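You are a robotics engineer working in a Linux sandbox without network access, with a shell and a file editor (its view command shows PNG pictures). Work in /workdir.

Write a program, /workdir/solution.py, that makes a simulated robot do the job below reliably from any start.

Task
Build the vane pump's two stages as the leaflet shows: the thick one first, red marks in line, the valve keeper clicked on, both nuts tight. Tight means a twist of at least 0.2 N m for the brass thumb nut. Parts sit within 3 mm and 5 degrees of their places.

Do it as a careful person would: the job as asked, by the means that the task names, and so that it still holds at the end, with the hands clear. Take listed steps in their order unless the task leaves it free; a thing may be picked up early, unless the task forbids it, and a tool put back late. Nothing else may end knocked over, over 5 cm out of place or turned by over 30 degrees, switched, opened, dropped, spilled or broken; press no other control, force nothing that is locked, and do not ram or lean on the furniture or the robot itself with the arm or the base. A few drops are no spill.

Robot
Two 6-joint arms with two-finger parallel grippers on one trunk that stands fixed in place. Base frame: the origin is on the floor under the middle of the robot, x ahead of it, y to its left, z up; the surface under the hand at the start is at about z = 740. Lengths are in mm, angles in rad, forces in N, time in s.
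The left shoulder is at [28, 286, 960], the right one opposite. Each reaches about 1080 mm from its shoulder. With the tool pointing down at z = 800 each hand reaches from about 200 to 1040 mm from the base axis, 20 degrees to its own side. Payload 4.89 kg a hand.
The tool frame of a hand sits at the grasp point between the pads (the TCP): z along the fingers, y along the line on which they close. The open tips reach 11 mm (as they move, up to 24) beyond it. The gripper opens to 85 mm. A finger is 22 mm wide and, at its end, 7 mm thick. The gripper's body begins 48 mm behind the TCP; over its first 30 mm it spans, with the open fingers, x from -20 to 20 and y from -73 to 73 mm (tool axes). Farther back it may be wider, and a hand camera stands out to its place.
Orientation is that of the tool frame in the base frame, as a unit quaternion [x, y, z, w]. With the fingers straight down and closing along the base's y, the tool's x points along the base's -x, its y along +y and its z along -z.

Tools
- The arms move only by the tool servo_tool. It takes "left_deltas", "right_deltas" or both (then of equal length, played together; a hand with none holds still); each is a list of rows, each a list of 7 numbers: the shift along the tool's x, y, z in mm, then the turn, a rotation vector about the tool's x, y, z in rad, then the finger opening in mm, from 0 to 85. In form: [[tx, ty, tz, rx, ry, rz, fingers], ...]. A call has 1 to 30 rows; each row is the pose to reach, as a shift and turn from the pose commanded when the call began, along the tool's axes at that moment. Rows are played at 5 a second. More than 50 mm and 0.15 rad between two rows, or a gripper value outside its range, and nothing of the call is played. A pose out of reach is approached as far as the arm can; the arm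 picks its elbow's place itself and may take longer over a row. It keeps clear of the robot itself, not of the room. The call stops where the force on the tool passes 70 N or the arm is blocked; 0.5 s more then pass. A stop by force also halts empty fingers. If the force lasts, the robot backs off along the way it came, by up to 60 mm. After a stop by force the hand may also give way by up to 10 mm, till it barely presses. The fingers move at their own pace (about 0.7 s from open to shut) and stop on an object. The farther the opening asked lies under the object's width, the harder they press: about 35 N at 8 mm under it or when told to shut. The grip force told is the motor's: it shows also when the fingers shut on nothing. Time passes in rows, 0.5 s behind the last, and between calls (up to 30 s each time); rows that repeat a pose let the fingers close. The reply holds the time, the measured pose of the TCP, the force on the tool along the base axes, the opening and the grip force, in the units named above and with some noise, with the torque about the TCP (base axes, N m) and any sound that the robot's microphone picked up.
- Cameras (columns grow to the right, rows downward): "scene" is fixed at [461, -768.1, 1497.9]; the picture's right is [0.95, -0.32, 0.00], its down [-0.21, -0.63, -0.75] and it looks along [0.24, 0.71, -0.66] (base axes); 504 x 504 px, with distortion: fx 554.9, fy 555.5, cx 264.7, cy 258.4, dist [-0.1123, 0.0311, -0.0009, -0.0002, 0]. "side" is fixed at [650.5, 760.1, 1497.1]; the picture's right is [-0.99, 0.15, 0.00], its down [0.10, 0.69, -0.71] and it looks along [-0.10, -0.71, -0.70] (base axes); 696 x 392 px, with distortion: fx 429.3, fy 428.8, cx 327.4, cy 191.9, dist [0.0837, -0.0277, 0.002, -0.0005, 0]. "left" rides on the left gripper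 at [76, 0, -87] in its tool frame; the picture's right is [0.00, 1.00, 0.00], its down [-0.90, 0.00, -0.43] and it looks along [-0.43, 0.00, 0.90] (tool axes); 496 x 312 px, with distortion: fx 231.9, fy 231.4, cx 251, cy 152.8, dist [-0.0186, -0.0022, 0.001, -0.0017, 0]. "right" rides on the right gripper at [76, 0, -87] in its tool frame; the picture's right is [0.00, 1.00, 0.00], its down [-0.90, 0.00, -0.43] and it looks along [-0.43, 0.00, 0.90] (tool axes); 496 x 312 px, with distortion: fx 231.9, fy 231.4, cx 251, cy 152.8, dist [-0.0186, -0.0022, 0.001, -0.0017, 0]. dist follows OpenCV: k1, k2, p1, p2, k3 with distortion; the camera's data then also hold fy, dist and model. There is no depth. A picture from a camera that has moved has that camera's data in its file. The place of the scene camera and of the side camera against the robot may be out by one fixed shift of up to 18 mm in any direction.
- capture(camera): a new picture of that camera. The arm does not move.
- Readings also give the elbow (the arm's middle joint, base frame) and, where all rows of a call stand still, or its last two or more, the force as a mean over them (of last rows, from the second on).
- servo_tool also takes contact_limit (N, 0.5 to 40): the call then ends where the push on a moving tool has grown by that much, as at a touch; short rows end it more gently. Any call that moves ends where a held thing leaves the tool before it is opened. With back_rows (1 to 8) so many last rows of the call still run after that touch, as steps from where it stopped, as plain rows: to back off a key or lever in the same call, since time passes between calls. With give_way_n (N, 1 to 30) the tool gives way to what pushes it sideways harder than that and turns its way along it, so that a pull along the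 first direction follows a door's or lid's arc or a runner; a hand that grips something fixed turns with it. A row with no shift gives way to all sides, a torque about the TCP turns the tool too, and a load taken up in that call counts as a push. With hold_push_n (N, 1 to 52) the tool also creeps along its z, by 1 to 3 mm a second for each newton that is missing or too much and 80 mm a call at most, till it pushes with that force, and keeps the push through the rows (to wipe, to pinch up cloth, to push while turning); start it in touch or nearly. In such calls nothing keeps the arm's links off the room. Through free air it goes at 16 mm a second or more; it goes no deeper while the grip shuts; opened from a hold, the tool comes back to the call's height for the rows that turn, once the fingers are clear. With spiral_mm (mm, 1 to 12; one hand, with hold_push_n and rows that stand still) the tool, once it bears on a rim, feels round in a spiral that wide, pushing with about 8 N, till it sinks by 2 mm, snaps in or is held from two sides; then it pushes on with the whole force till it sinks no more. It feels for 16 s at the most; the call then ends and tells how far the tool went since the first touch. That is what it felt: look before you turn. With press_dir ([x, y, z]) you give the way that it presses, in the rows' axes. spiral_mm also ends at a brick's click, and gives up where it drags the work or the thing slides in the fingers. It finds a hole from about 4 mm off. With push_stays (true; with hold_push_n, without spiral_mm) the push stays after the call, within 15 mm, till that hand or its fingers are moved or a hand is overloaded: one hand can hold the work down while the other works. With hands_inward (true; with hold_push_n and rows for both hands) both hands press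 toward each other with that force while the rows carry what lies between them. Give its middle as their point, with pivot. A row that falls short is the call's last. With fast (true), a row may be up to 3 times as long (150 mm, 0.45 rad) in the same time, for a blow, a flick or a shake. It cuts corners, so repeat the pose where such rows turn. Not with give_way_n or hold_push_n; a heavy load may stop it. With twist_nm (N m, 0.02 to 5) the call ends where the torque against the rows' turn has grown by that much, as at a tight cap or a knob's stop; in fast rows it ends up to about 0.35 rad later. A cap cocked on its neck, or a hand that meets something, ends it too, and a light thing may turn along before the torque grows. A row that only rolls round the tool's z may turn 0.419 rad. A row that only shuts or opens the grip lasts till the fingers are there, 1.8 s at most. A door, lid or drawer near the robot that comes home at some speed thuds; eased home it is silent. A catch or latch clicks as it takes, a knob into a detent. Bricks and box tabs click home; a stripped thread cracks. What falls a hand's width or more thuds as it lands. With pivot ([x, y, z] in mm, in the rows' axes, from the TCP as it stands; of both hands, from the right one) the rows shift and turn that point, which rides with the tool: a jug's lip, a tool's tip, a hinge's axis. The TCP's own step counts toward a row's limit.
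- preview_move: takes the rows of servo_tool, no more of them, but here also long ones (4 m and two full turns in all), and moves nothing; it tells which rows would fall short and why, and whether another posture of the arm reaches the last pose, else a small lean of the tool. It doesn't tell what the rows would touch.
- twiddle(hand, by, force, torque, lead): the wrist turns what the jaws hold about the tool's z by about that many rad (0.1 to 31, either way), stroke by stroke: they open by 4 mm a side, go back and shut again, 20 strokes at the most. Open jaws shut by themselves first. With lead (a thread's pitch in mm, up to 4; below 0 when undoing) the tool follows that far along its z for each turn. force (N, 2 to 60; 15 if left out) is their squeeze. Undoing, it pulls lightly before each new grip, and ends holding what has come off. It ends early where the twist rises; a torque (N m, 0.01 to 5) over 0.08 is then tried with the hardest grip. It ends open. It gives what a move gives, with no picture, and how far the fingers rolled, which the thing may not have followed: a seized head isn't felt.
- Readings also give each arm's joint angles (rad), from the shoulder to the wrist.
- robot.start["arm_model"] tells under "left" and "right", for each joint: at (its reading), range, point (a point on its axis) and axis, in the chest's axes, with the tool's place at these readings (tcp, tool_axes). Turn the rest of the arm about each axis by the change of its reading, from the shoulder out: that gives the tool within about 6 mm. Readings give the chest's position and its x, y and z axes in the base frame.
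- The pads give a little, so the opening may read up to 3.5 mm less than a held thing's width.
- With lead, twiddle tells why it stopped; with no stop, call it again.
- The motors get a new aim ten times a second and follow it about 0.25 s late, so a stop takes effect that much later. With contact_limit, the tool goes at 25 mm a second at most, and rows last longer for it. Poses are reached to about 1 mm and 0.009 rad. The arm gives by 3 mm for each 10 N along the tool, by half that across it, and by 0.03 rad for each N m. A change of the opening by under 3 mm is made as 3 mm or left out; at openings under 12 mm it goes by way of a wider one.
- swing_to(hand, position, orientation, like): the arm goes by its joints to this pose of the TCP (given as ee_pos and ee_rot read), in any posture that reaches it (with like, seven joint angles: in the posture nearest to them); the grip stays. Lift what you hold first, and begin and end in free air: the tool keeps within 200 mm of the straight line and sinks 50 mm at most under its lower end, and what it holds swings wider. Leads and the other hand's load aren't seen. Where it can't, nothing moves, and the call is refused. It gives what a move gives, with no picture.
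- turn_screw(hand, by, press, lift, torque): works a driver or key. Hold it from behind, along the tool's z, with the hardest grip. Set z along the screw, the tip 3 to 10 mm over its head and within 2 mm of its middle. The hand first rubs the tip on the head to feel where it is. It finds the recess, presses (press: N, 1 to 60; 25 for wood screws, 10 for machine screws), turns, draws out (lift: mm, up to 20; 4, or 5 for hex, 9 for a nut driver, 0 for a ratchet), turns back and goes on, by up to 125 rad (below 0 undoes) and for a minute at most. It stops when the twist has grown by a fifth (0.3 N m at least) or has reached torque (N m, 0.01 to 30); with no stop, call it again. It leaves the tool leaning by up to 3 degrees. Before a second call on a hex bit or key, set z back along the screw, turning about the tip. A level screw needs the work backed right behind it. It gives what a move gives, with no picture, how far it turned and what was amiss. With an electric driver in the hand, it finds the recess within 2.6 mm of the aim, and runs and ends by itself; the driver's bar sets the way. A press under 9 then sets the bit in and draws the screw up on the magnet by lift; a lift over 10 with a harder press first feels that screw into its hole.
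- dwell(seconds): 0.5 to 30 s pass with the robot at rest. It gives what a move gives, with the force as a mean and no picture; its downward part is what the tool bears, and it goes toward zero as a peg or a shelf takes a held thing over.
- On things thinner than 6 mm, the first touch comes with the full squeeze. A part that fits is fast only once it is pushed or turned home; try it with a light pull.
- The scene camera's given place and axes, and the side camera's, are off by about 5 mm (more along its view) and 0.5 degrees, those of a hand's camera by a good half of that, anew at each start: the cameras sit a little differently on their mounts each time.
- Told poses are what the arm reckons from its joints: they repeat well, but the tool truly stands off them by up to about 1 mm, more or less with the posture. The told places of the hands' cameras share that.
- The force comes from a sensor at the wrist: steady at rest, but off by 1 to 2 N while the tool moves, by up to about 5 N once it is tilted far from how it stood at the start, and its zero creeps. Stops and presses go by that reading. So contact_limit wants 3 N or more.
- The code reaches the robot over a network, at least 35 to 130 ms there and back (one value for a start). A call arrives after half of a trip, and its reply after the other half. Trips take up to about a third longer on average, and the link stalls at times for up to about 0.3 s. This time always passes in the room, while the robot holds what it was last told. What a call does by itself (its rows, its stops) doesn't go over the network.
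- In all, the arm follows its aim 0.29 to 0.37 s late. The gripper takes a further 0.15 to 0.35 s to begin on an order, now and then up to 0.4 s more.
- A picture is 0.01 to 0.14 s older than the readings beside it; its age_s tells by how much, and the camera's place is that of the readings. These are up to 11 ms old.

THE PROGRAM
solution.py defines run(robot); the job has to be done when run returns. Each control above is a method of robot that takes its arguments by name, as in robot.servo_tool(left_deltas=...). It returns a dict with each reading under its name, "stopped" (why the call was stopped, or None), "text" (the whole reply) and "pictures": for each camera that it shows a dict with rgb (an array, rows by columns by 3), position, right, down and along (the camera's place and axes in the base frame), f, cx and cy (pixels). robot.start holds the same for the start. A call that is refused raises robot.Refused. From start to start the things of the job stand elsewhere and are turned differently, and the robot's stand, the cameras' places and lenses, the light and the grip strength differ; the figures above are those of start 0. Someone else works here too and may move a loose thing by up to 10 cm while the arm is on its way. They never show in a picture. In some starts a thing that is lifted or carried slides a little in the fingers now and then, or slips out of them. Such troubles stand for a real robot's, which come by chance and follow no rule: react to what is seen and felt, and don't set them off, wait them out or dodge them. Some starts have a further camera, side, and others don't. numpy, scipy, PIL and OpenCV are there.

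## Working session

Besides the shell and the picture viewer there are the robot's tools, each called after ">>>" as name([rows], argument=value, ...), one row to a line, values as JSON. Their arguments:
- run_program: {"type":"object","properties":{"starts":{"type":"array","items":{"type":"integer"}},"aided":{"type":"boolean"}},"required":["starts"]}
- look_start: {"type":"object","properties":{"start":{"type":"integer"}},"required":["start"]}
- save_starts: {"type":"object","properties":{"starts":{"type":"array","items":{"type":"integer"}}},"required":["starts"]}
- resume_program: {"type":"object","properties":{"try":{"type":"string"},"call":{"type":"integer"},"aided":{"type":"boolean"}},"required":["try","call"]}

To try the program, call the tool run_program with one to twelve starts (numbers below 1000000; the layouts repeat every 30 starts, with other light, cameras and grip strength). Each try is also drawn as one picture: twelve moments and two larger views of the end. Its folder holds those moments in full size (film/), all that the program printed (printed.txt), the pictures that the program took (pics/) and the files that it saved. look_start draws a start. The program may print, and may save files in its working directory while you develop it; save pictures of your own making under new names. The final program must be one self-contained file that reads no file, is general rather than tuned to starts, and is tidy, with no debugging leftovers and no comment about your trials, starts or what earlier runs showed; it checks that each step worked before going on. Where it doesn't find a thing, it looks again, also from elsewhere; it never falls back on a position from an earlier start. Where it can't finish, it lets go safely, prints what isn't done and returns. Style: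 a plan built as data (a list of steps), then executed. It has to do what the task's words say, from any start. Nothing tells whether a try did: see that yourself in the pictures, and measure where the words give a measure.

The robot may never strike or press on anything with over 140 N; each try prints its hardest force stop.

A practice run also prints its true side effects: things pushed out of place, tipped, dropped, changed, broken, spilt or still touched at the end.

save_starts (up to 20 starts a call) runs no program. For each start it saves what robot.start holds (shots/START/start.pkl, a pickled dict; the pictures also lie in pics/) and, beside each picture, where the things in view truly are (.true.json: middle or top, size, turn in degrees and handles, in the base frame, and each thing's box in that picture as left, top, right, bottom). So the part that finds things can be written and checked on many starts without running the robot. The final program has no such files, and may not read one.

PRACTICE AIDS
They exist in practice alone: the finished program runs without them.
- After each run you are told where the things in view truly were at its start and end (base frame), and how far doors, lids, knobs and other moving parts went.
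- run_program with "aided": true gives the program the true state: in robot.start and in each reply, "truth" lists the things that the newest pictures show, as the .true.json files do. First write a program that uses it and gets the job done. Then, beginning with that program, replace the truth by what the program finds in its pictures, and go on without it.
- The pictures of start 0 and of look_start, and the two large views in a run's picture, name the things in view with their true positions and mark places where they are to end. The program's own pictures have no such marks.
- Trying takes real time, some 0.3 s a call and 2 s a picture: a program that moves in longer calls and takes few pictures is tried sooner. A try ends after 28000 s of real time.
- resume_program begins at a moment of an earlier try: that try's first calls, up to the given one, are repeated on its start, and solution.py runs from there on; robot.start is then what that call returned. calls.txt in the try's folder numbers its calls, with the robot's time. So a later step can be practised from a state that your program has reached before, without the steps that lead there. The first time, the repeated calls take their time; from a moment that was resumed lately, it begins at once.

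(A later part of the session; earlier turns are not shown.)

```bash
cd /workdir; cat > lib.py <<'EOF'
import numpy as np, cv2, pickle, json, glob
from scipy.spatial.transform import Rotation as Rot
class Cam:
    def __init__(s,p):
        s.rgb=p.get('rgb'); s.pos=np.array(p['position'],float)
        s.R=np.array([p['right'],p['down'],p['along']],float)
        s.K=np.array([[p['f'],0,p['cx']],[0,p.get('fy',p['f']),p['cy']],[0,0,1.]])
        s.d=np.array(p.get('dist',[0]*5),float)
    def proj(s,P):
        P=np.asarray(P,float); q=(P-s.pos)@s.R.T
        x=q[...,0]/q[...,2]; y=q[...,1]/q[...,2]; r=x*x+y*y
        k1,k2,p1,p2,k3=s.d; g=1+k1*r+k2*r*r+k3*r**3
        xd=x*g+2*p1*x*y+p2*(r+2*x*x); yd=y*g+p1*(r+2*y*y)+2*p2*x*y
        return np.stack([s.K[0,0]*xd+s.K[0,2],s.K[1,1]*yd+s.K[1,2]],-1)
    def ray(s,uv):
        uv=np.asarray(uv,float); n=cv2.undistortPoints(uv.reshape(-1,1,2),s.K,s.d).reshape(-1,2)
        d=np.c_[n,np.ones(len(n))]@s.R
        return d.reshape(uv.shape[:-1]+(3,))
    def onz(s,uv,z):
        d=s.ray(uv); return s.pos+d*((z-s.pos[2])/d[...,2:3])
def tri(obs):
    A=np.zeros((3,3));b=np.zeros(3)
    for c,uv in obs:
        d=c.ray(uv); d/=np.linalg.norm(d); M=np.eye(3)-np.outer(d,d); A+=M;b+=M@c.pos
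    return np.linalg.solve(A,b)
def start(i): return pickle.load(open(f'/workdir/shots/{i}/start.pkl','rb'))
def truth(i):
    T={}
    for f in glob.glob(f'/workdir/shots/{i}/pics/*.true.json'):
        for t in json.load(open(f))['things']: T[(t['name'],tuple(t['centre']))]=t
    return [T[k] for k in sorted(T)]
def loadcam(png):
    p=json.load(open(png[:-4]+'.json')); p['rgb']=cv2.imread(png)[...,::-1].copy(); return Cam(p)
def ortho(c,x0,x1,y0,y1,z,s=2,interp=cv2.INTER_CUBIC):
    X,Y=np.meshgrid(np.arange(x1,x0,-1/s),np.arange(y1,y0,-1/s),indexing='ij')
    uv=c.proj(np.stack([X,Y,np.full_like(X,z)],-1)).astype(np.float32)
    return cv2.remap(c.rgb,uv[...,0],uv[...,1],interp)
def save(n,rgb,s=1):
    if s!=1: rgb=cv2.resize(rgb,None,fx=s,fy=s,interpolation=cv2.INTER_CUBIC)
    cv2.imwrite(f'/workdir/v/{n}.png',rgb[...,::-1] if rgb.ndim==3 else rgb)
EOF
python -c "
from lib import *
s=start(0); a=Cam(s['pictures']['scene']); b=Cam(s['pictures']['side'])
print(s['pictures']['scene'].keys())
for p,q in [((361,91),(104,61)),((290,210),(100,275)),((393,342),(199,150)),((499,204),(104,61)),((361,91),(64,181))]:
    print(tri([(a,p),(b,q)]), a.onz(p,740))
import numpy as np
for i in range(30):
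    T=truth(i); P=np.array([t['centre'] for t in T]); s=start(i)
    print(i,len(T),P.min(0),P.max(0),[ (t['name'],t['foot_top_z'][0]) for t in T if t['foot_top_z'][0]!=740 and t['name'] not in('long vane','blue oil baffle')], [t['name'] for t in T if t['tilt']], list(s['pictures']), s['left_ee_pos'], s['right_ee_pos'])
"
```

```text
dict_keys(['position', 'right', 'down', 'along', 'f', 'cx', 'cy', 'fy', 'dist', 'model', 'age_s', 'rgb'])
[ 913.72713465   10.09128268 1109.90336772] [1278.44350322  695.07957725  740.        ]
[933.20055221 210.89672276 752.6497977 ] [841.83432469 177.00623335 740.        ]
[ 876.62095186 -238.29892615  728.51341918] [ 877.88443778 -245.11983329  740.        ]
[1022.62285304 -238.0794479  1003.3444662 ] [1320.38841992   43.57471218  740.        ]
[ 994.24202081  181.77528684 1007.78500603] [1278.44350322  695.07957725  740.        ]
0 16 [ 483. -395.  745.] [808. 375. 761.] [] [] ['scene', 'right', 'left', 'side'] [535.5, 166.8, 1046.9] [508.7, -234.9, 1061.3]
1 16 [ 489. -429.  745.] [813. 375. 761.] [('short vane', 750.0)] [] ['scene', 'right', 'left', 'side'] [598.8, 269.8, 1071.6] [516.6, -218.9, 1118.5]
2 16 [ 541. -274.  745.] [909. 474. 761.] [] [] ['scene', 'right', 'left', 'side'] [630.7, 392.5, 1086.0] [544.3, -133.1, 1042.4]
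3 16 [ 403. -371.  745.] [756. 412. 761.] [] [] ['scene', 'right', 'left', 'side'] [623.7, 317.0, 1122.4] [596.8, -144.4, 1107.7]
4 16 [ 416. -270.  745.] [806. 465. 761.] [] [] ['scene', 'right', 'left', 'side'] [618.5, 503.0, 1100.1] [559.8, -26.9, 1075.2]
5 16 [ 401. -418.  745.] [717. 395. 761.] [] [] ['scene', 'right', 'left', 'side'] [542.8, 267.7, 1141.4] [539.9, -150.7, 1077.1]
6 16 [ 403. -336.  745.] [773. 400. 761.] [('short vane', 750.0)] [] ['scene', 'right', 'left', 'side'] [512.2, 304.8, 1099.2] [549.5, -112.6, 1062.8]
7 16 [ 445. -327.  745.] [801. 352. 761.] [] [] ['scene', 'right', 'left', 'side'] [589.3, 282.5, 1048.5] [490.7, -271.6, 1080.3]
8 16 [ 444. -418.  745.] [778. 326. 761.] [] [] ['scene', 'right', 'left', 'side'] [515.0, 221.9, 1107.4] [639.8, -385.3, 1111.8]
9 16 [ 473. -416.  745.] [791. 344. 761.] [] [] ['scene', 'right', 'left', 'side'] [697.3, 385.4, 1045.3] [549.6, -107.9, 1125.4]
10 16 [ 561. -342.  745.] [960. 387. 761.] [] [] ['scene', 'right', 'left', 'side'] [573.1, 273.7, 1105.5] [539.0, -153.4, 1115.7]
11 16 [ 554. -415.  745.] [913. 368. 761.] [] [] ['scene', 'right', 'left', 'side'] [500.5, 250.6, 1127.2] [512.8, -226.0, 1128.4]
12 16 [ 345. -330.  745.] [667. 418. 761.] [('short vane', 750.0)] [] ['scene', 'right', 'left', 'side'] [667.9, 422.0, 1104.0] [556.2, -65.0, 1107.2]
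13 16 [ 591. -313.  745.] [911. 450. 761.] [('short vane', 750.0)] [] ['scene', 'right', 'left', 'side'] [627.0, 474.5, 1084.9] [548.5, -115.2, 1073.2]
14 16 [ 537. -208.  745.] [842. 505. 761.] [] [] ['scene', 'right', 'left', 'side'] [524.5, 403.2, 1074.7] [605.8, -160.0, 1069.1]
15 16 [ 348. -258.  745.] [677. 515. 761.] [] [] ['scene', 'right', 'left', 'side'] [535.1, 387.9, 1125.5] [546.8, -120.9, 1095.2]
16 16 [ 494. -322.  745.] [865. 417. 761.] [] [] ['scene', 'right', 'left', 'side'] [515.7, 316.3, 1144.2] [538.8, -155.6, 1146.8]
17 16 [ 516. -304.  745.] [900. 315. 761.] [] [] ['scene', 'right', 'left', 'side'] [525.6, 196.2, 1123.4] [528.9, -186.4, 1108.8]
18 16 [ 437. -376.  745.] [781. 280. 761.] [('short vane', 750.0)] [] ['scene', 'right', 'left', 'side'] [645.2, 292.2, 1103.5] [554.6, -320.4, 1117.1]
19 16 [ 386. -425.  745.] [723. 426. 761.] [] ['short vane'] ['scene', 'right', 'left', 'side'] [622.4, 406.6, 1059.2] [560.9, -214.1, 1076.1]
20 16 [ 426. -323.  745.] [812. 368. 761.] [] [] ['scene', 'right', 'left', 'side'] [663.1, 436.9, 1082.0] [535.1, -165.5, 1046.2]
21 16 [ 574. -378.  745.] [909. 344. 761.] [] [] ['scene', 'right', 'left', 'side'] [647.7, 381.7, 1124.5] [552.7, -218.6, 1127.9]
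22 16 [ 359. -266.  745.] [667. 348. 761.] [] [] ['scene', 'right', 'left', 'side'] [560.4, 218.0, 1117.1] [495.8, -260.3, 1137.9]
23 16 [ 415. -269.  745.] [841. 394. 761.] [] [] ['scene', 'right', 'left', 'side'] [614.5, 263.6, 1127.5] [608.4, -237.6, 1124.3]
24 16 [ 495. -298.  745.] [836. 442. 761.] [] [] ['scene', 'right', 'left', 'side'] [566.7, 444.6, 1142.8] [539.4, -152.2, 1123.3]
25 16 [ 355. -379.  745.] [670. 372. 761.] [] [] ['scene', 'right', 'left', 'side'] [550.8, 371.3, 1078.4] [555.3, -71.7, 1100.3]
26 16 [ 493. -378.  745.] [813. 278. 761.] [] [] ['scene', 'right', 'left', 'side'] [545.0, 130.3, 1113.9] [531.4, -283.8, 1101.7]
27 16 [ 393. -281.  745.] [750. 453. 761.] [] [] ['scene', 'right', 'left', 'side'] [487.5, 338.3, 1127.8] [545.0, -133.5, 1075.3]
28 16 [ 416. -269.  745.] [732. 353. 761.] [] [] ['scene', 'right', 'left', 'side'] [532.1, 175.8, 1097.0] [563.8, -249.8, 1085.2]
29 16 [ 455. -335.  745.] [785. 463. 761.] [] [] ['scene', 'right', 'left', 'side'] [647.6, 391.0, 1044.4] [550.6, -104.4, 1080.7]
```

```bash
cd /workdir; cat > mot.py <<'EOF'
import numpy as np, cv2, pickle, json
from scipy.spatial.transform import Rotation as Rot
DOWN=np.diag([-1.,1,-1])
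def Rz(a): return Rot.from_rotvec([0,0,a]).as_matrix()
def Ry(a): return Rot.from_rotvec([0,a,0]).as_matrix()
def Rx(a): return Rot.from_rotvec([a,0,0]).as_matrix()
class Arm:
    def __init__(s,robot,side):
        s.robot=robot; s.side=side; s.take(robot.start); s.grip=min(85,robot.start[side+'_grip_width']); s.n=0
    def take(s,r):
        s.r=r; s.p=np.array(r[s.side+'_ee_pos'],float); s.R=Rot.from_quat(r[s.side+'_ee_rot']).as_matrix()
        s.f=np.array(r[s.side+'_ft_force']); s.w=r[s.side+'_grip_width']
    def go(s,p,R=None,grip=None,step=45,hold=0,**kw):
        R=s.R if R is None else R; g=s.grip if grip is None else grip
        while True:
            d=s.R.T@(np.array(p,float)-s.p); v=Rot.from_matrix(s.R.T@R).as_rotvec()
            n=int(max(1,np.ceil(np.linalg.norm(d)/step),np.ceil(np.linalg.norm(v)/0.14)))
            m=min(n,30-hold)
            rows=[[*map(float,d*k/n),*map(float,v*k/n),float(g)] for k in range(1,m+1)]
            rows+=[rows[-1]]*hold
            r=s.robot.servo_tool(**{s.side+'_deltas':rows},**kw); s.take(r); s.grip=g
            if m==n or r['stopped']: return r
    def cap(s,name=None,cam=None):
        r=s.robot.capture(camera=cam or s.side); p=r['pictures'][cam or s.side]
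        if name: pickle.dump(r,open(name+'.pkl','wb'))
        return p
EOF
cat mot.py > solution.py; cat >> solution.py <<'EOF'
def run(robot):
    L=Arm(robot,'left'); Rr=Arm(robot,'right')
    print(Rr.go([450,-450,1060],DOWN)['text'])
    bl=np.array([836,178,740.]); br=np.array([877,-243,740.]); up=np.array([0.48,0.047,0.876]); 
    k=0
    for v,pitch,dist in [(215,0.55,165),(135,0.45,165),(70,0.1,185)]:
        R=Rz(0.097)@Ry(-pitch)@DOWN
        for u in ([0.2,0.5,0.8] if k%2==0 else [0.8,0.5,0.2]):
            t=bl+(br-bl)*u+up*v
            al=R@np.array([-0.43,0,0.90]); c=t-al*dist
            p=c-R@np.array([76,0,-87.])+up*-15
            print(p)
            r=L.go(p,R,hold=2); print(r['text'], list(r['pictures']))
            L.cap()
        k+=1
    L.go(L.p+[-60,0,150])
EOF
```

```text
(no output)
```

>>> run_program(starts=[0], aided=true)

```text
start 0: the program ran to its end; ended at 19 s after 20 calls; force stops 0; side effects: none; picture: runs/004_start0/film.png
truly, at the start (base frame, mm): thick stator middle [794.0, 77.0, 753.0], turned 89.0 degrees; thick rotor middle [742.0, 375.0, 753.0], turned -115.0 degrees; long vane middle [483.0, -172.0, 761.0], turned -73.0 degrees; long vane middle [495.0, -210.0, 761.0], turned -73.0 degrees; thin stator middle [489.0, 97.0, 749.0], turned 104.0 degrees; thin rotor middle [610.0, 193.0, 749.0], turned -106.0 degrees; short vane middle [609.0, -363.0, 749.0], turned -20.0 degrees; short vane middle [676.0, -195.0, 749.0], turned 0.0 degrees; black middle plate middle [712.0, 251.0, 745.0], turned 8.0 degrees; silver end plate middle [527.0, 326.0, 755.0], turned 4.0 degrees; exhaust valve middle [487.0, 0.0, 745.0], turned 132.0 degrees; inlet strainer middle [808.0, -395.0, 755.0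], turned 89.0 degrees; blue oil baffle middle [753.0, -270.0, 756.0], turned -108.0 degrees; spacer sleeve middle [578.0, 56.0, 753.0], turned -20.0 degrees; spacer sleeve middle [666.0, -376.0, 753.0], turned 99.0 degrees; valve keeper middle [610.0, -221.0, 746.0], turned 62.0 degrees
truly, at the end (base frame, mm): thick stator middle [794.0, 77.0, 753.0], turned 89.0 degrees; thick rotor middle [742.0, 375.0, 753.0], turned -115.0 degrees; long vane middle [483.0, -172.0, 761.0], turned -73.0 degrees; long vane middle [495.0, -210.0, 761.0], turned -73.0 degrees; thin stator middle [489.0, 97.0, 749.0], turned 104.0 degrees; thin rotor middle [610.0, 193.0, 749.0], turned -106.0 degrees; short vane middle [609.0, -363.0, 749.0], turned -20.0 degrees; short vane middle [676.0, -195.0, 749.0], turned 0.0 degrees; black middle plate middle [712.0, 251.0, 745.0], turned 8.0 degrees; silver end plate middle [527.0, 326.0, 755.0], turned 4.0 degrees; exhaust valve middle [487.0, 0.0, 745.0], turned 132.0 degrees; inlet strainer middle [808.0, -395.0, 755.0], turned 89.0 degrees; blue oil baffle middle [753.0, -270.0, 756.0], turned -108.0 degrees; spacer sleeve middle [578.0, 56.0, 753.0], turned -20.0 degrees; spacer sleeve middle [666.0, -376.0, 753.0], turned 99.0 degrees; valve keeper middle [610.0, -221.0, 746.0], turned 62.0 degrees
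 0.06, 0.02]
left_grip_width: 85.1
left_finger_force: 0.2
left_joint angles: [0.239, 0.976, 0.0, 0.855, 1.925, 1.604, 0.332]
left_elbow: [399.9, 330.0, 1197.9]
right_ee_pos: [449.6, -449.9, 1060.2]
right_ee_rot: [-0.001, 1.0, 0.001, 0.001]
right_ft_force: [0.5, -0.2, 0.3]
right_mean force: [0.5, -0.06, 0.29]
right_moment: [0.02, 0.07, 0.01]
right_grip_width: 85.1
right_finger_force: 0.1
right_joint angles: [-0.429, -0.286, 0.0, 2.025, 1.74, 1.567, -0.431]
right_elbow: [-46.0, -364.2, 1367.9]
left joints allow a turn about the tool's z of: [3.316, -2.618]
chest position: [0.1, 0.1, 960.0]
chest axes: [[1.0, 0.0, 0.0], [0.0, 1.0, 0.0], [0.0, 0.0, 1.0]] []
[871.48489231 -31.02575132 866.92842251]
time: 16.5
left_ee_pos: [872.0, -30.8, 866.7]
left_ee_rot: [-0.052, 0.997, 0.004, 0.05]
left_ft_force: [0.1, 0.0, 0.0]
left_mean force: [-0.17, -0.37, 0.69]
left_moment: [-0.02, 0.02, 0.0]
left_grip_width: 85.1
left_finger_force: 0.1
left_joint angles: [0.375, 1.29, 0.0, 0.227, 1.606, 1.62, 0.476]
left_elbow: [437.1, 264.2, 1078.0]
right_ee_pos: [449.8, -449.8, 1060.3]
right_ee_rot: [-0.001, 1.0, 0.001, 0.001]
right_ft_force: [0.6, -0.1, 0.2]
right_mean force: [0.73, -0.29, 0.1]
right_moment: [0.0, 0.08, 0.0]
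right_grip_width: 85.1
right_finger_force: 0.1
right_joint angles: [-0.429, -0.286, 0.0, 2.025, 1.74, 1.567, -0.429]
right_elbow: [-46.0, -364.2, 1367.9]
left joints allow a turn about the tool's z of: [3.491, -2.443]
chest position: [0.1, 0.1, 960.0]
chest axes: [[1.0, -0.0001, 0.0], [0.0001, 1.0, 0.0], [0.0, 0.0, 1.0]] []
[ 883.78489231 -157.32575132  866.92842251]
time: 17.6
left_ee_pos: [872.0, -43.6, 867.3]
left_ee_rot: [-0.049, 0.997, 0.002, 0.052]
left_ft_force: [-0.1, 0.1, -0.1]
left_moment: [-0.03, -0.03, 0.0]
left_grip_width: 85.1
left_finger_force: 0.1
left_joint angles: [0.387, 1.391, 0.0, 0.019, 1.503, 1.62, 0.483]
left_elbow: [445.0, 255.0, 1036.0]
left hand out of reach, approached as far as the arm can: row 1 (row 1: joint 3 at its end (1 is at the shoulder); short by 30.0 mm and 0.0 rad)
right_ee_pos: [449.7, -449.8, 1060.3]
right_ee_rot: [-0.001, 1.0, 0.001, 0.001]
right_ft_force: [0.6, -0.2, 0.3]
right_moment: [0.02, 0.08, -0.01]
right_grip_width: 85.1
right_finger_force: 0.0
right_joint angles: [-0.428, -0.286, 0.0, 2.025, 1.74, 1.567, -0.429]
right_elbow: [-46.0, -364.2, 1367.9]
left joints allow a turn about the tool's z of: [3.491, -2.443]
chest position: [0.1, 0.1, 960.0]
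chest axes: [[1.0, 0.0, 0.0], [0.0, 1.0, 0.0], [0.0, 0.0, 1.0]] []
```

```bash
cd /workdir; ls runs/004_start0 runs/004_start0/pics; cat runs/004_start0/calls.txt; head -30 runs/004_start0/printed.txt; python -c "
import cv2,numpy as np,glob
fs=sorted(glob.glob('runs/004_start0/pics/*left.png'))[1:]
ims=[cv2.imread(f) for f in fs]
for k in range(3):
  a=ims[3*k:3*k+3]
  cv2.imwrite(f'v/leaf{k}.png',np.vstack([cv2.resize(i[:230],None,fx=2.4,fy=2.4,interpolation=cv2.INTER_CUBIC) for i in a]))
"
```

```text
runs/004_start0:
calls.txt
film
film.png
pics
printed.txt
solution.py

runs/004_start0/pics:
000_left.json
000_left.png
000_right.json
000_right.png
000_scene.json
000_scene.png
000_side.json
000_side.png
003_left.json
003_left.png
006_left.json
006_left.png
008_left.json
008_left.png
010_left.json
010_left.png
012_left.json
012_left.png
015_left.json
015_left.png
017_left.json
017_left.png
019_left.json
019_left.png
021_left.json
021_left.png
1 1.8 s servo_tool
2 4.8 s servo_tool
3 4.8 s capture
4 6.6 s servo_tool
5 6.7 s capture
6 7.9 s servo_tool
7 8.0 s capture
8 9.0 s servo_tool
9 9.1 s capture
10 10.8 s servo_tool
11 10.9 s capture
12 12.7 s servo_tool
13 12.8 s capture
14 14.6 s servo_tool
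15 14.7 s capture
16 16.5 s servo_tool
17 16.6 s capture
18 17.6 s servo_tool
19 17.7 s capture
20 19.3 s servo_tool
time: 1.8
left_ee_pos: [535.5, 166.6, 1046.9]
left_ee_rot: [0.0, 1.0, -0.001, 0.001]
left_ft_force: [0.1, 0.0, -0.1]
left_moment: [0.0, 0.0, 0.0]
left_grip_width: 85.1
left_finger_force: 0.1
left_joint angles: [0.237, 0.096, 0.0, 1.717, 1.815, 1.569, 0.237]
left_elbow: [98.2, 404.0, 1382.9]
right_ee_pos: [449.5, -449.7, 1060.1]
right_ee_rot: [-0.001, 1.0, 0.003, 0.002]
right_ft_force: [0.3, -0.2, -0.1]
right_moment: [0.01, 0.05, -0.01]
right_grip_width: 85.1
right_finger_force: 0.0
right_joint angles: [-0.431, -0.288, 0.0, 2.026, 1.74, 1.564, -0.433]
right_elbow: [-47.0, -363.0, 1368.0]
right joints allow a turn about the tool's z of: [3.491, -2.618]
chest position: [0.1, -0.0, 960.0]
chest axes: [[1.0, -0.0001, 0.0], [0.0001, 1.0, 0.0001], [0.0, -0.0001, 1.0]]
[912.49085495 100.50375129 970.26982861]
time: 4.8
left_ee_pos: [912.0, 100.5, 970.1]
left_ee_rot: [-0.046, 0.962, 0.013, 0.269]
left_ft_force: [0.5, -0.5, -0.6]
left_mean force: [1.4, -0.76, -0.34]
left_moment: [0.0, 0.0, 0.05]
left_grip_width: 85.1
left_finger_force: 0.1
left_joint angles: [0.26, 0.867, 0.0, 0.981, 2.363, 1.752, 0.307]
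```

View /workdir/v/leaf0.png

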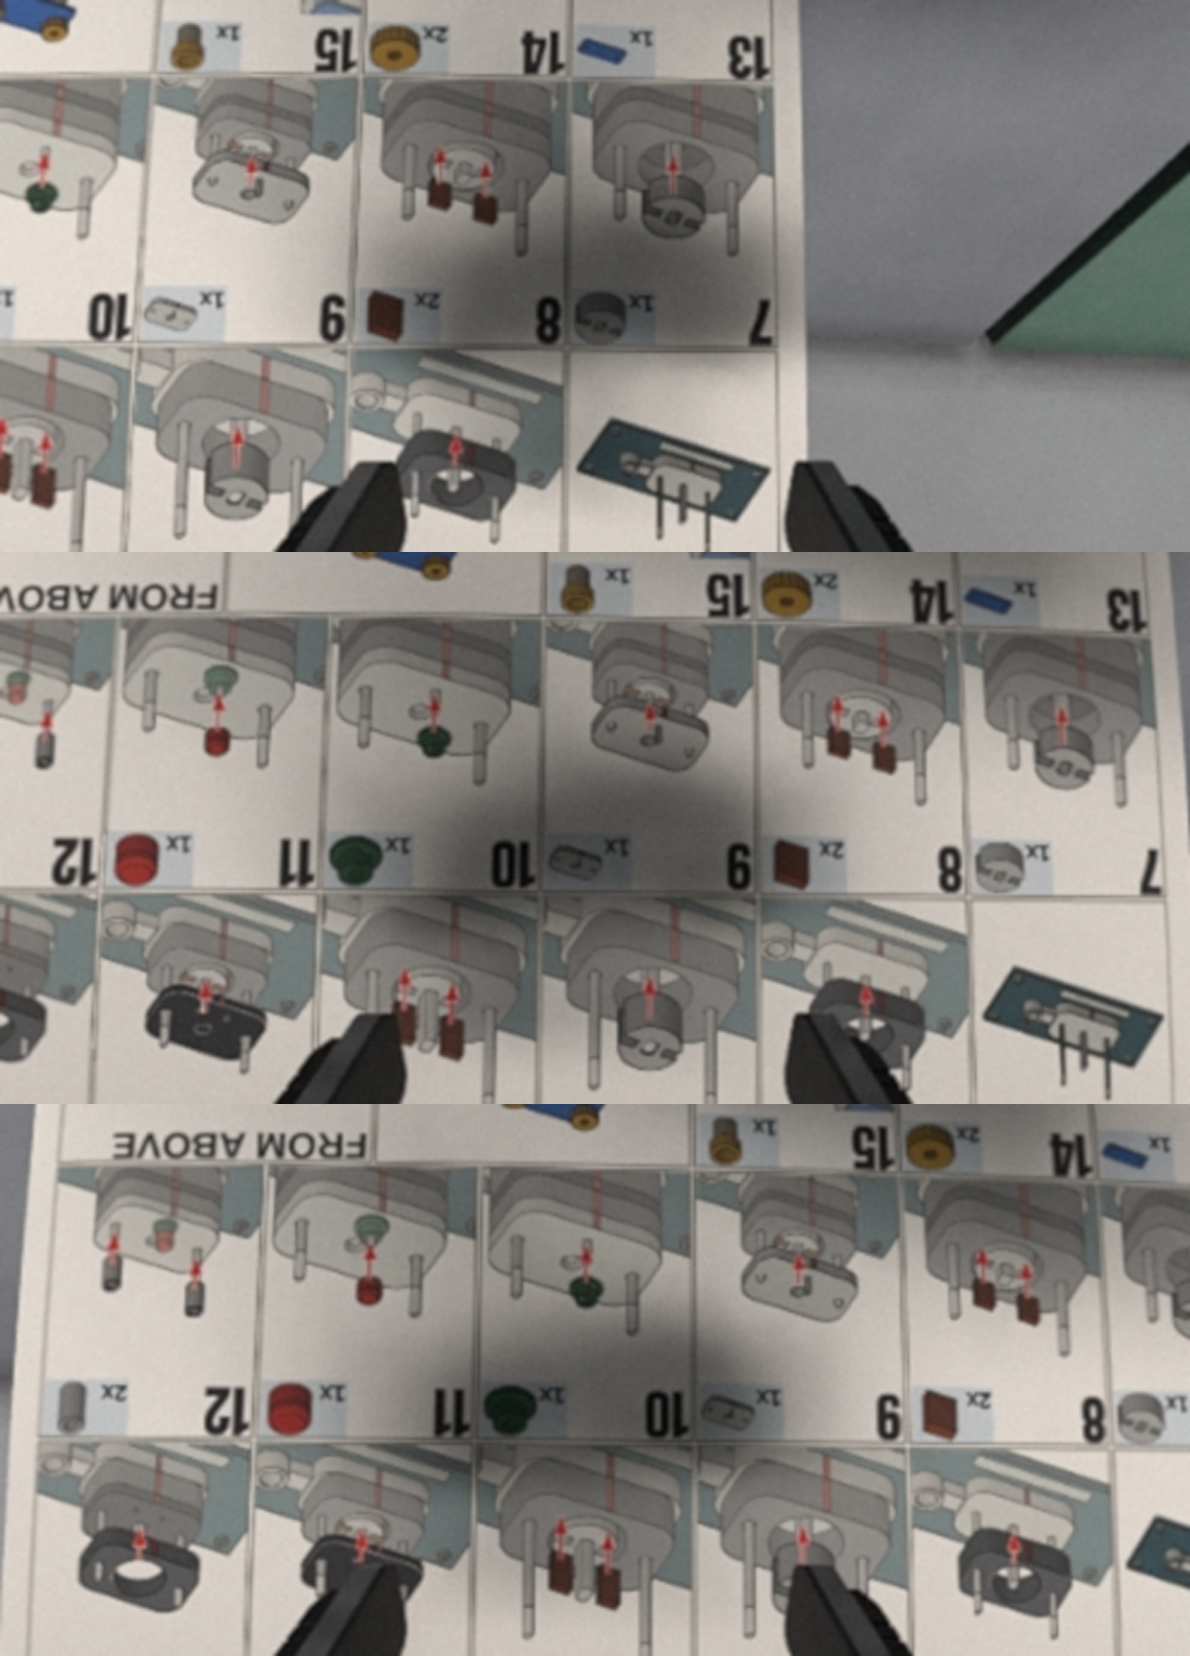

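```bash
cd /workdir; python -c "
import cv2,numpy as np,glob
fs=sorted(glob.glob('runs/004_start0/pics/*left.png'))[1:]
ims=[cv2.imread(f) for f in fs]
a=[ims[4],ims[7]]
cv2.imwrite(f'v/leaf1.png',np.vstack([cv2.resize(i[:220][::-1,::-1],None,fx=3,fy=3,interpolation=cv2.INTER_CUBIC) for i in a]))
"
```

```text
(no output)
```

View /workdir/v/leaf1.png

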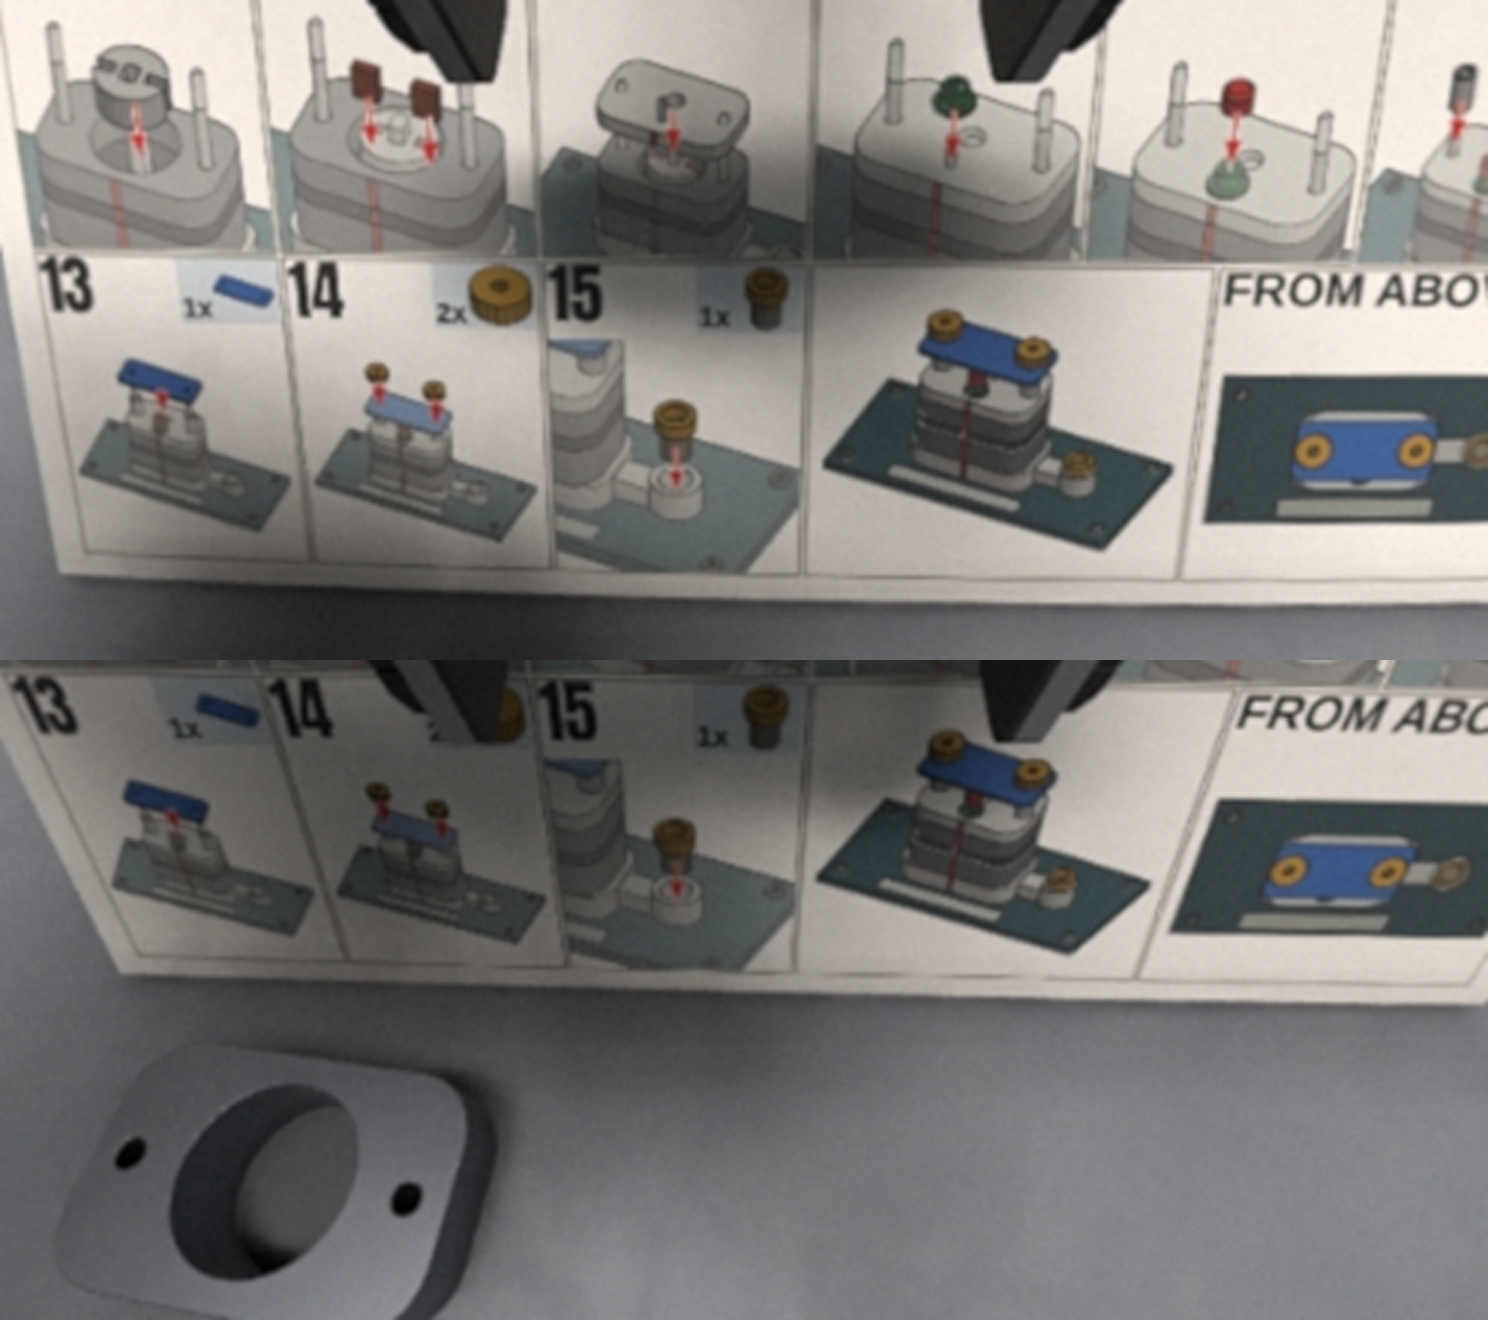

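```bash
cd /workdir; python -c "
from lib import *
s=start(0); a=Cam(s['pictures']['scene'])
for p,z in [((224.5,203),860),((235,227),860),((232,263),765),((243.5,285),765),((188.5,299),750),((303.5,325),750),((180,393),748),((193,411),748)]: print(a.onz(p,z))
"
cat mot.py > solution.py; cat >> solution.py <<'EOF'
def run(robot):
    L=Arm(robot,'left'); Rr=Arm(robot,'right')
    def look(A,t,yaw,pitch,dist,name,safe=None):
        R=Rz(yaw)@Ry(pitch)@DOWN
        al=R@np.array([-0.43,0,0.90]); c=np.array(t,float)-al*dist
        p=c-R@np.array([76,0,-87.])
        if safe: 
            A.go([A.p[0],A.p[1],max(safe,A.p[2])]); A.go([p[0],p[1],max(safe,p[2])],R)
        r=A.go(p,R,hold=1)
        if r['stopped']: print(r['text'])
        A.cap(name)
    Rr.go([450,-450,1060],DOWN)
    B=[668,15,765]
    look(L,B,0,0.445,260,'base_top')
    look(L,B,0,0,230,'base_0')
    look(L,[668,15,800],0,-0.5,200,'base_side')
    look(L,B,-1.0,0,230,'base_1',safe=900)
    look(L,B,-2.0,0,230,'base_2')
    for n,t in [('stK',[794,77,766]),('roK',[742,375,766]),('mid',[712,251,750]),('end',[527,326,760]),('roN',[610,193,758]),('stN',[489,97,758]),('slv',[578,56,766]),('val',[487,0,751])]:
        look(L,t,0,0.445,150,n+'_top',safe=900)
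        look(L,t,-1.57 if n!='stK' else 0.0,0,150,n+'_obl',safe=900)
    L.go(L.p+[0,0,150]); L.go([450,450,1060],DOWN)
    for n,t in [('lv',[489,-190,770]),('rack',[507,-250,760]),('nut',[540,-45,752]),('keep',[610,-221,752]),('sv',[676,-195,757]),('baf',[753,-270,758]),('str',[808,-395,770])]:
        look(Rr,t,0,0.445,150,n+'_top',safe=900)
        look(Rr,t,1.0,-0.2,150,n+'_obl',safe=900)
    Rr.go(Rr.p+[0,0,150])
EOF
```

```text
[668.5941701  89.6870089 860.       ]
[666.78250006  10.91786079 860.        ]
[659.67664343  19.62178733 765.        ]
[662.98474721 -46.71334369 765.        ]
[558.11792212 -34.83867012 750.        ]
[ 738.78349686 -164.16262678  750.        ]
[ 497.59860967 -234.78115835  748.        ]
[ 509.63661603 -274.25468976  748.        ]
```

>>> run_program(starts=[0], aided=true)

```text
start 0: the program ran to its end; ended at 194 s after 136 calls; force stops 0; side effects: none; picture: runs/005_start0/film.png
truly, at the start (base frame, mm): thick stator middle [794.0, 77.0, 753.0], turned 89.0 degrees; thick rotor middle [742.0, 375.0, 753.0], turned -115.0 degrees; long vane middle [483.0, -172.0, 761.0], turned -73.0 degrees; long vane middle [495.0, -210.0, 761.0], turned -73.0 degrees; thin stator middle [489.0, 97.0, 749.0], turned 104.0 degrees; thin rotor middle [610.0, 193.0, 749.0], turned -106.0 degrees; short vane middle [609.0, -363.0, 749.0], turned -20.0 degrees; short vane middle [676.0, -195.0, 749.0], turned 0.0 degrees; black middle plate middle [712.0, 251.0, 745.0], turned 8.0 degrees; silver end plate middle [527.0, 326.0, 755.0], turned 4.0 degrees; exhaust valve middle [487.0, 0.0, 745.0], turned 132.0 degrees; inlet strainer middle [808.0, -395.0, 755.0], turned 89.0 degrees; blue oil baffle middle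 [753.0, -270.0, 756.0], turned -108.0 degrees; spacer sleeve middle [578.0, 56.0, 753.0], turned -20.0 degrees; spacer sleeve middle [666.0, -376.0, 753.0], turned 99.0 degrees; valve keeper middle [610.0, -221.0, 746.0], turned 62.0 degrees
truly, at the end (base frame, mm): thick stator middle [794.0, 77.0, 753.0], turned 89.0 degrees; thick rotor middle [742.0, 375.0, 753.0], turned -115.0 degrees; long vane middle [483.0, -172.0, 761.0], turned -73.0 degrees; long vane middle [495.0, -210.0, 761.0], turned -73.0 degrees; thin stator middle [489.0, 97.0, 749.0], turned 104.0 degrees; thin rotor middle [610.0, 193.0, 749.0], turned -106.0 degrees; short vane middle [609.0, -363.0, 749.0], turned -20.0 degrees; short vane middle [676.0, -195.0, 749.0], turned 0.0 degrees; black middle plate middle [712.0, 251.0, 745.0], turned 8.0 degrees; silver end plate middle [527.0, 326.0, 755.0], turned 4.0 degrees; exhaust valve middle [487.0, 0.0, 745.0], turned 132.0 degrees; inlet strainer middle [808.0, -395.0, 755.0], turned 89.0 degrees; blue oil baffle middle [753.0, -270.0, 756.0], turned -108.0 degrees; spacer sleeve middle [578.0, 56.0, 753.0], turned -20.0 degrees; spacer sleeve middle [666.0, -376.0, 753.0], turned 99.0 degrees; valve keeper middle [610.0, -221.0, 746.0], turned 62.0 degrees
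```

```bash
cd /workdir; ls runs/005_start0 | head -50 | tr '\n' ' '; cat >> lib.py <<'EOF'
def pk(run,name):
    r=pickle.load(open(f'/workdir/runs/{run}/{name}.pkl','rb')); c=Cam(list(r['pictures'].values())[0]); c.r=r; return c
def crop(c,w,h,s,cx=251,cy=153):
    return cv2.resize(c.rgb[max(0,cy-h//2):cy+h//2,max(0,cx-w//2):cx+w//2],None,fx=s,fy=s,interpolation=cv2.INTER_CUBIC)
def grid(ims,n):
    H=max(i.shape[0] for i in ims); W=max(i.shape[1] for i in ims)
    ims=[np.pad(i if i.ndim==3 else np.dstack([i]*3),((0,H-i.shape[0]),(0,W-i.shape[1]),(0,0))) for i in ims]
    ims+= [ims[0]*0]*(-len(ims)%n)
    return np.vstack([np.hstack(ims[k:k+n]) for k in range(0,len(ims),n)])
EOF
python -c "
from lib import *
r='005_start0'
save('a',grid([crop(pk(r,n),240,240,3) for n in ['base_top','base_0','base_side','base_2']],2))
save('b',grid([crop(pk(r,n+s),180,180,2.2) for n in 'stK stN mid end'.split() for s in ['_top','_obl']],4))
save('c',grid([crop(pk(r,n+s),76,76,4) for n in 'roK roN slv val nut keep sv str'.split() for s in ['_top','_obl']],4))
"
```

```text
baf_obl.pkl baf_top.pkl base_0.pkl base_1.pkl base_2.pkl base_side.pkl base_top.pkl calls.txt end_obl.pkl end_top.pkl film film.png keep_obl.pkl keep_top.pkl lv_obl.pkl lv_top.pkl mid_obl.pkl mid_top.pkl nut_obl.pkl nut_top.pkl pics printed.txt rack_obl.pkl rack_top.pkl roK_obl.pkl roK_top.pkl roN_obl.pkl roN_top.pkl slv_obl.pkl slv_top.pkl solution.py stK_obl.pkl stK_top.pkl stN_obl.pkl stN_top.pkl str_obl.pkl str_top.pkl sv_obl.pkl sv_top.pkl val_obl.pkl val_top.pkl 
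```

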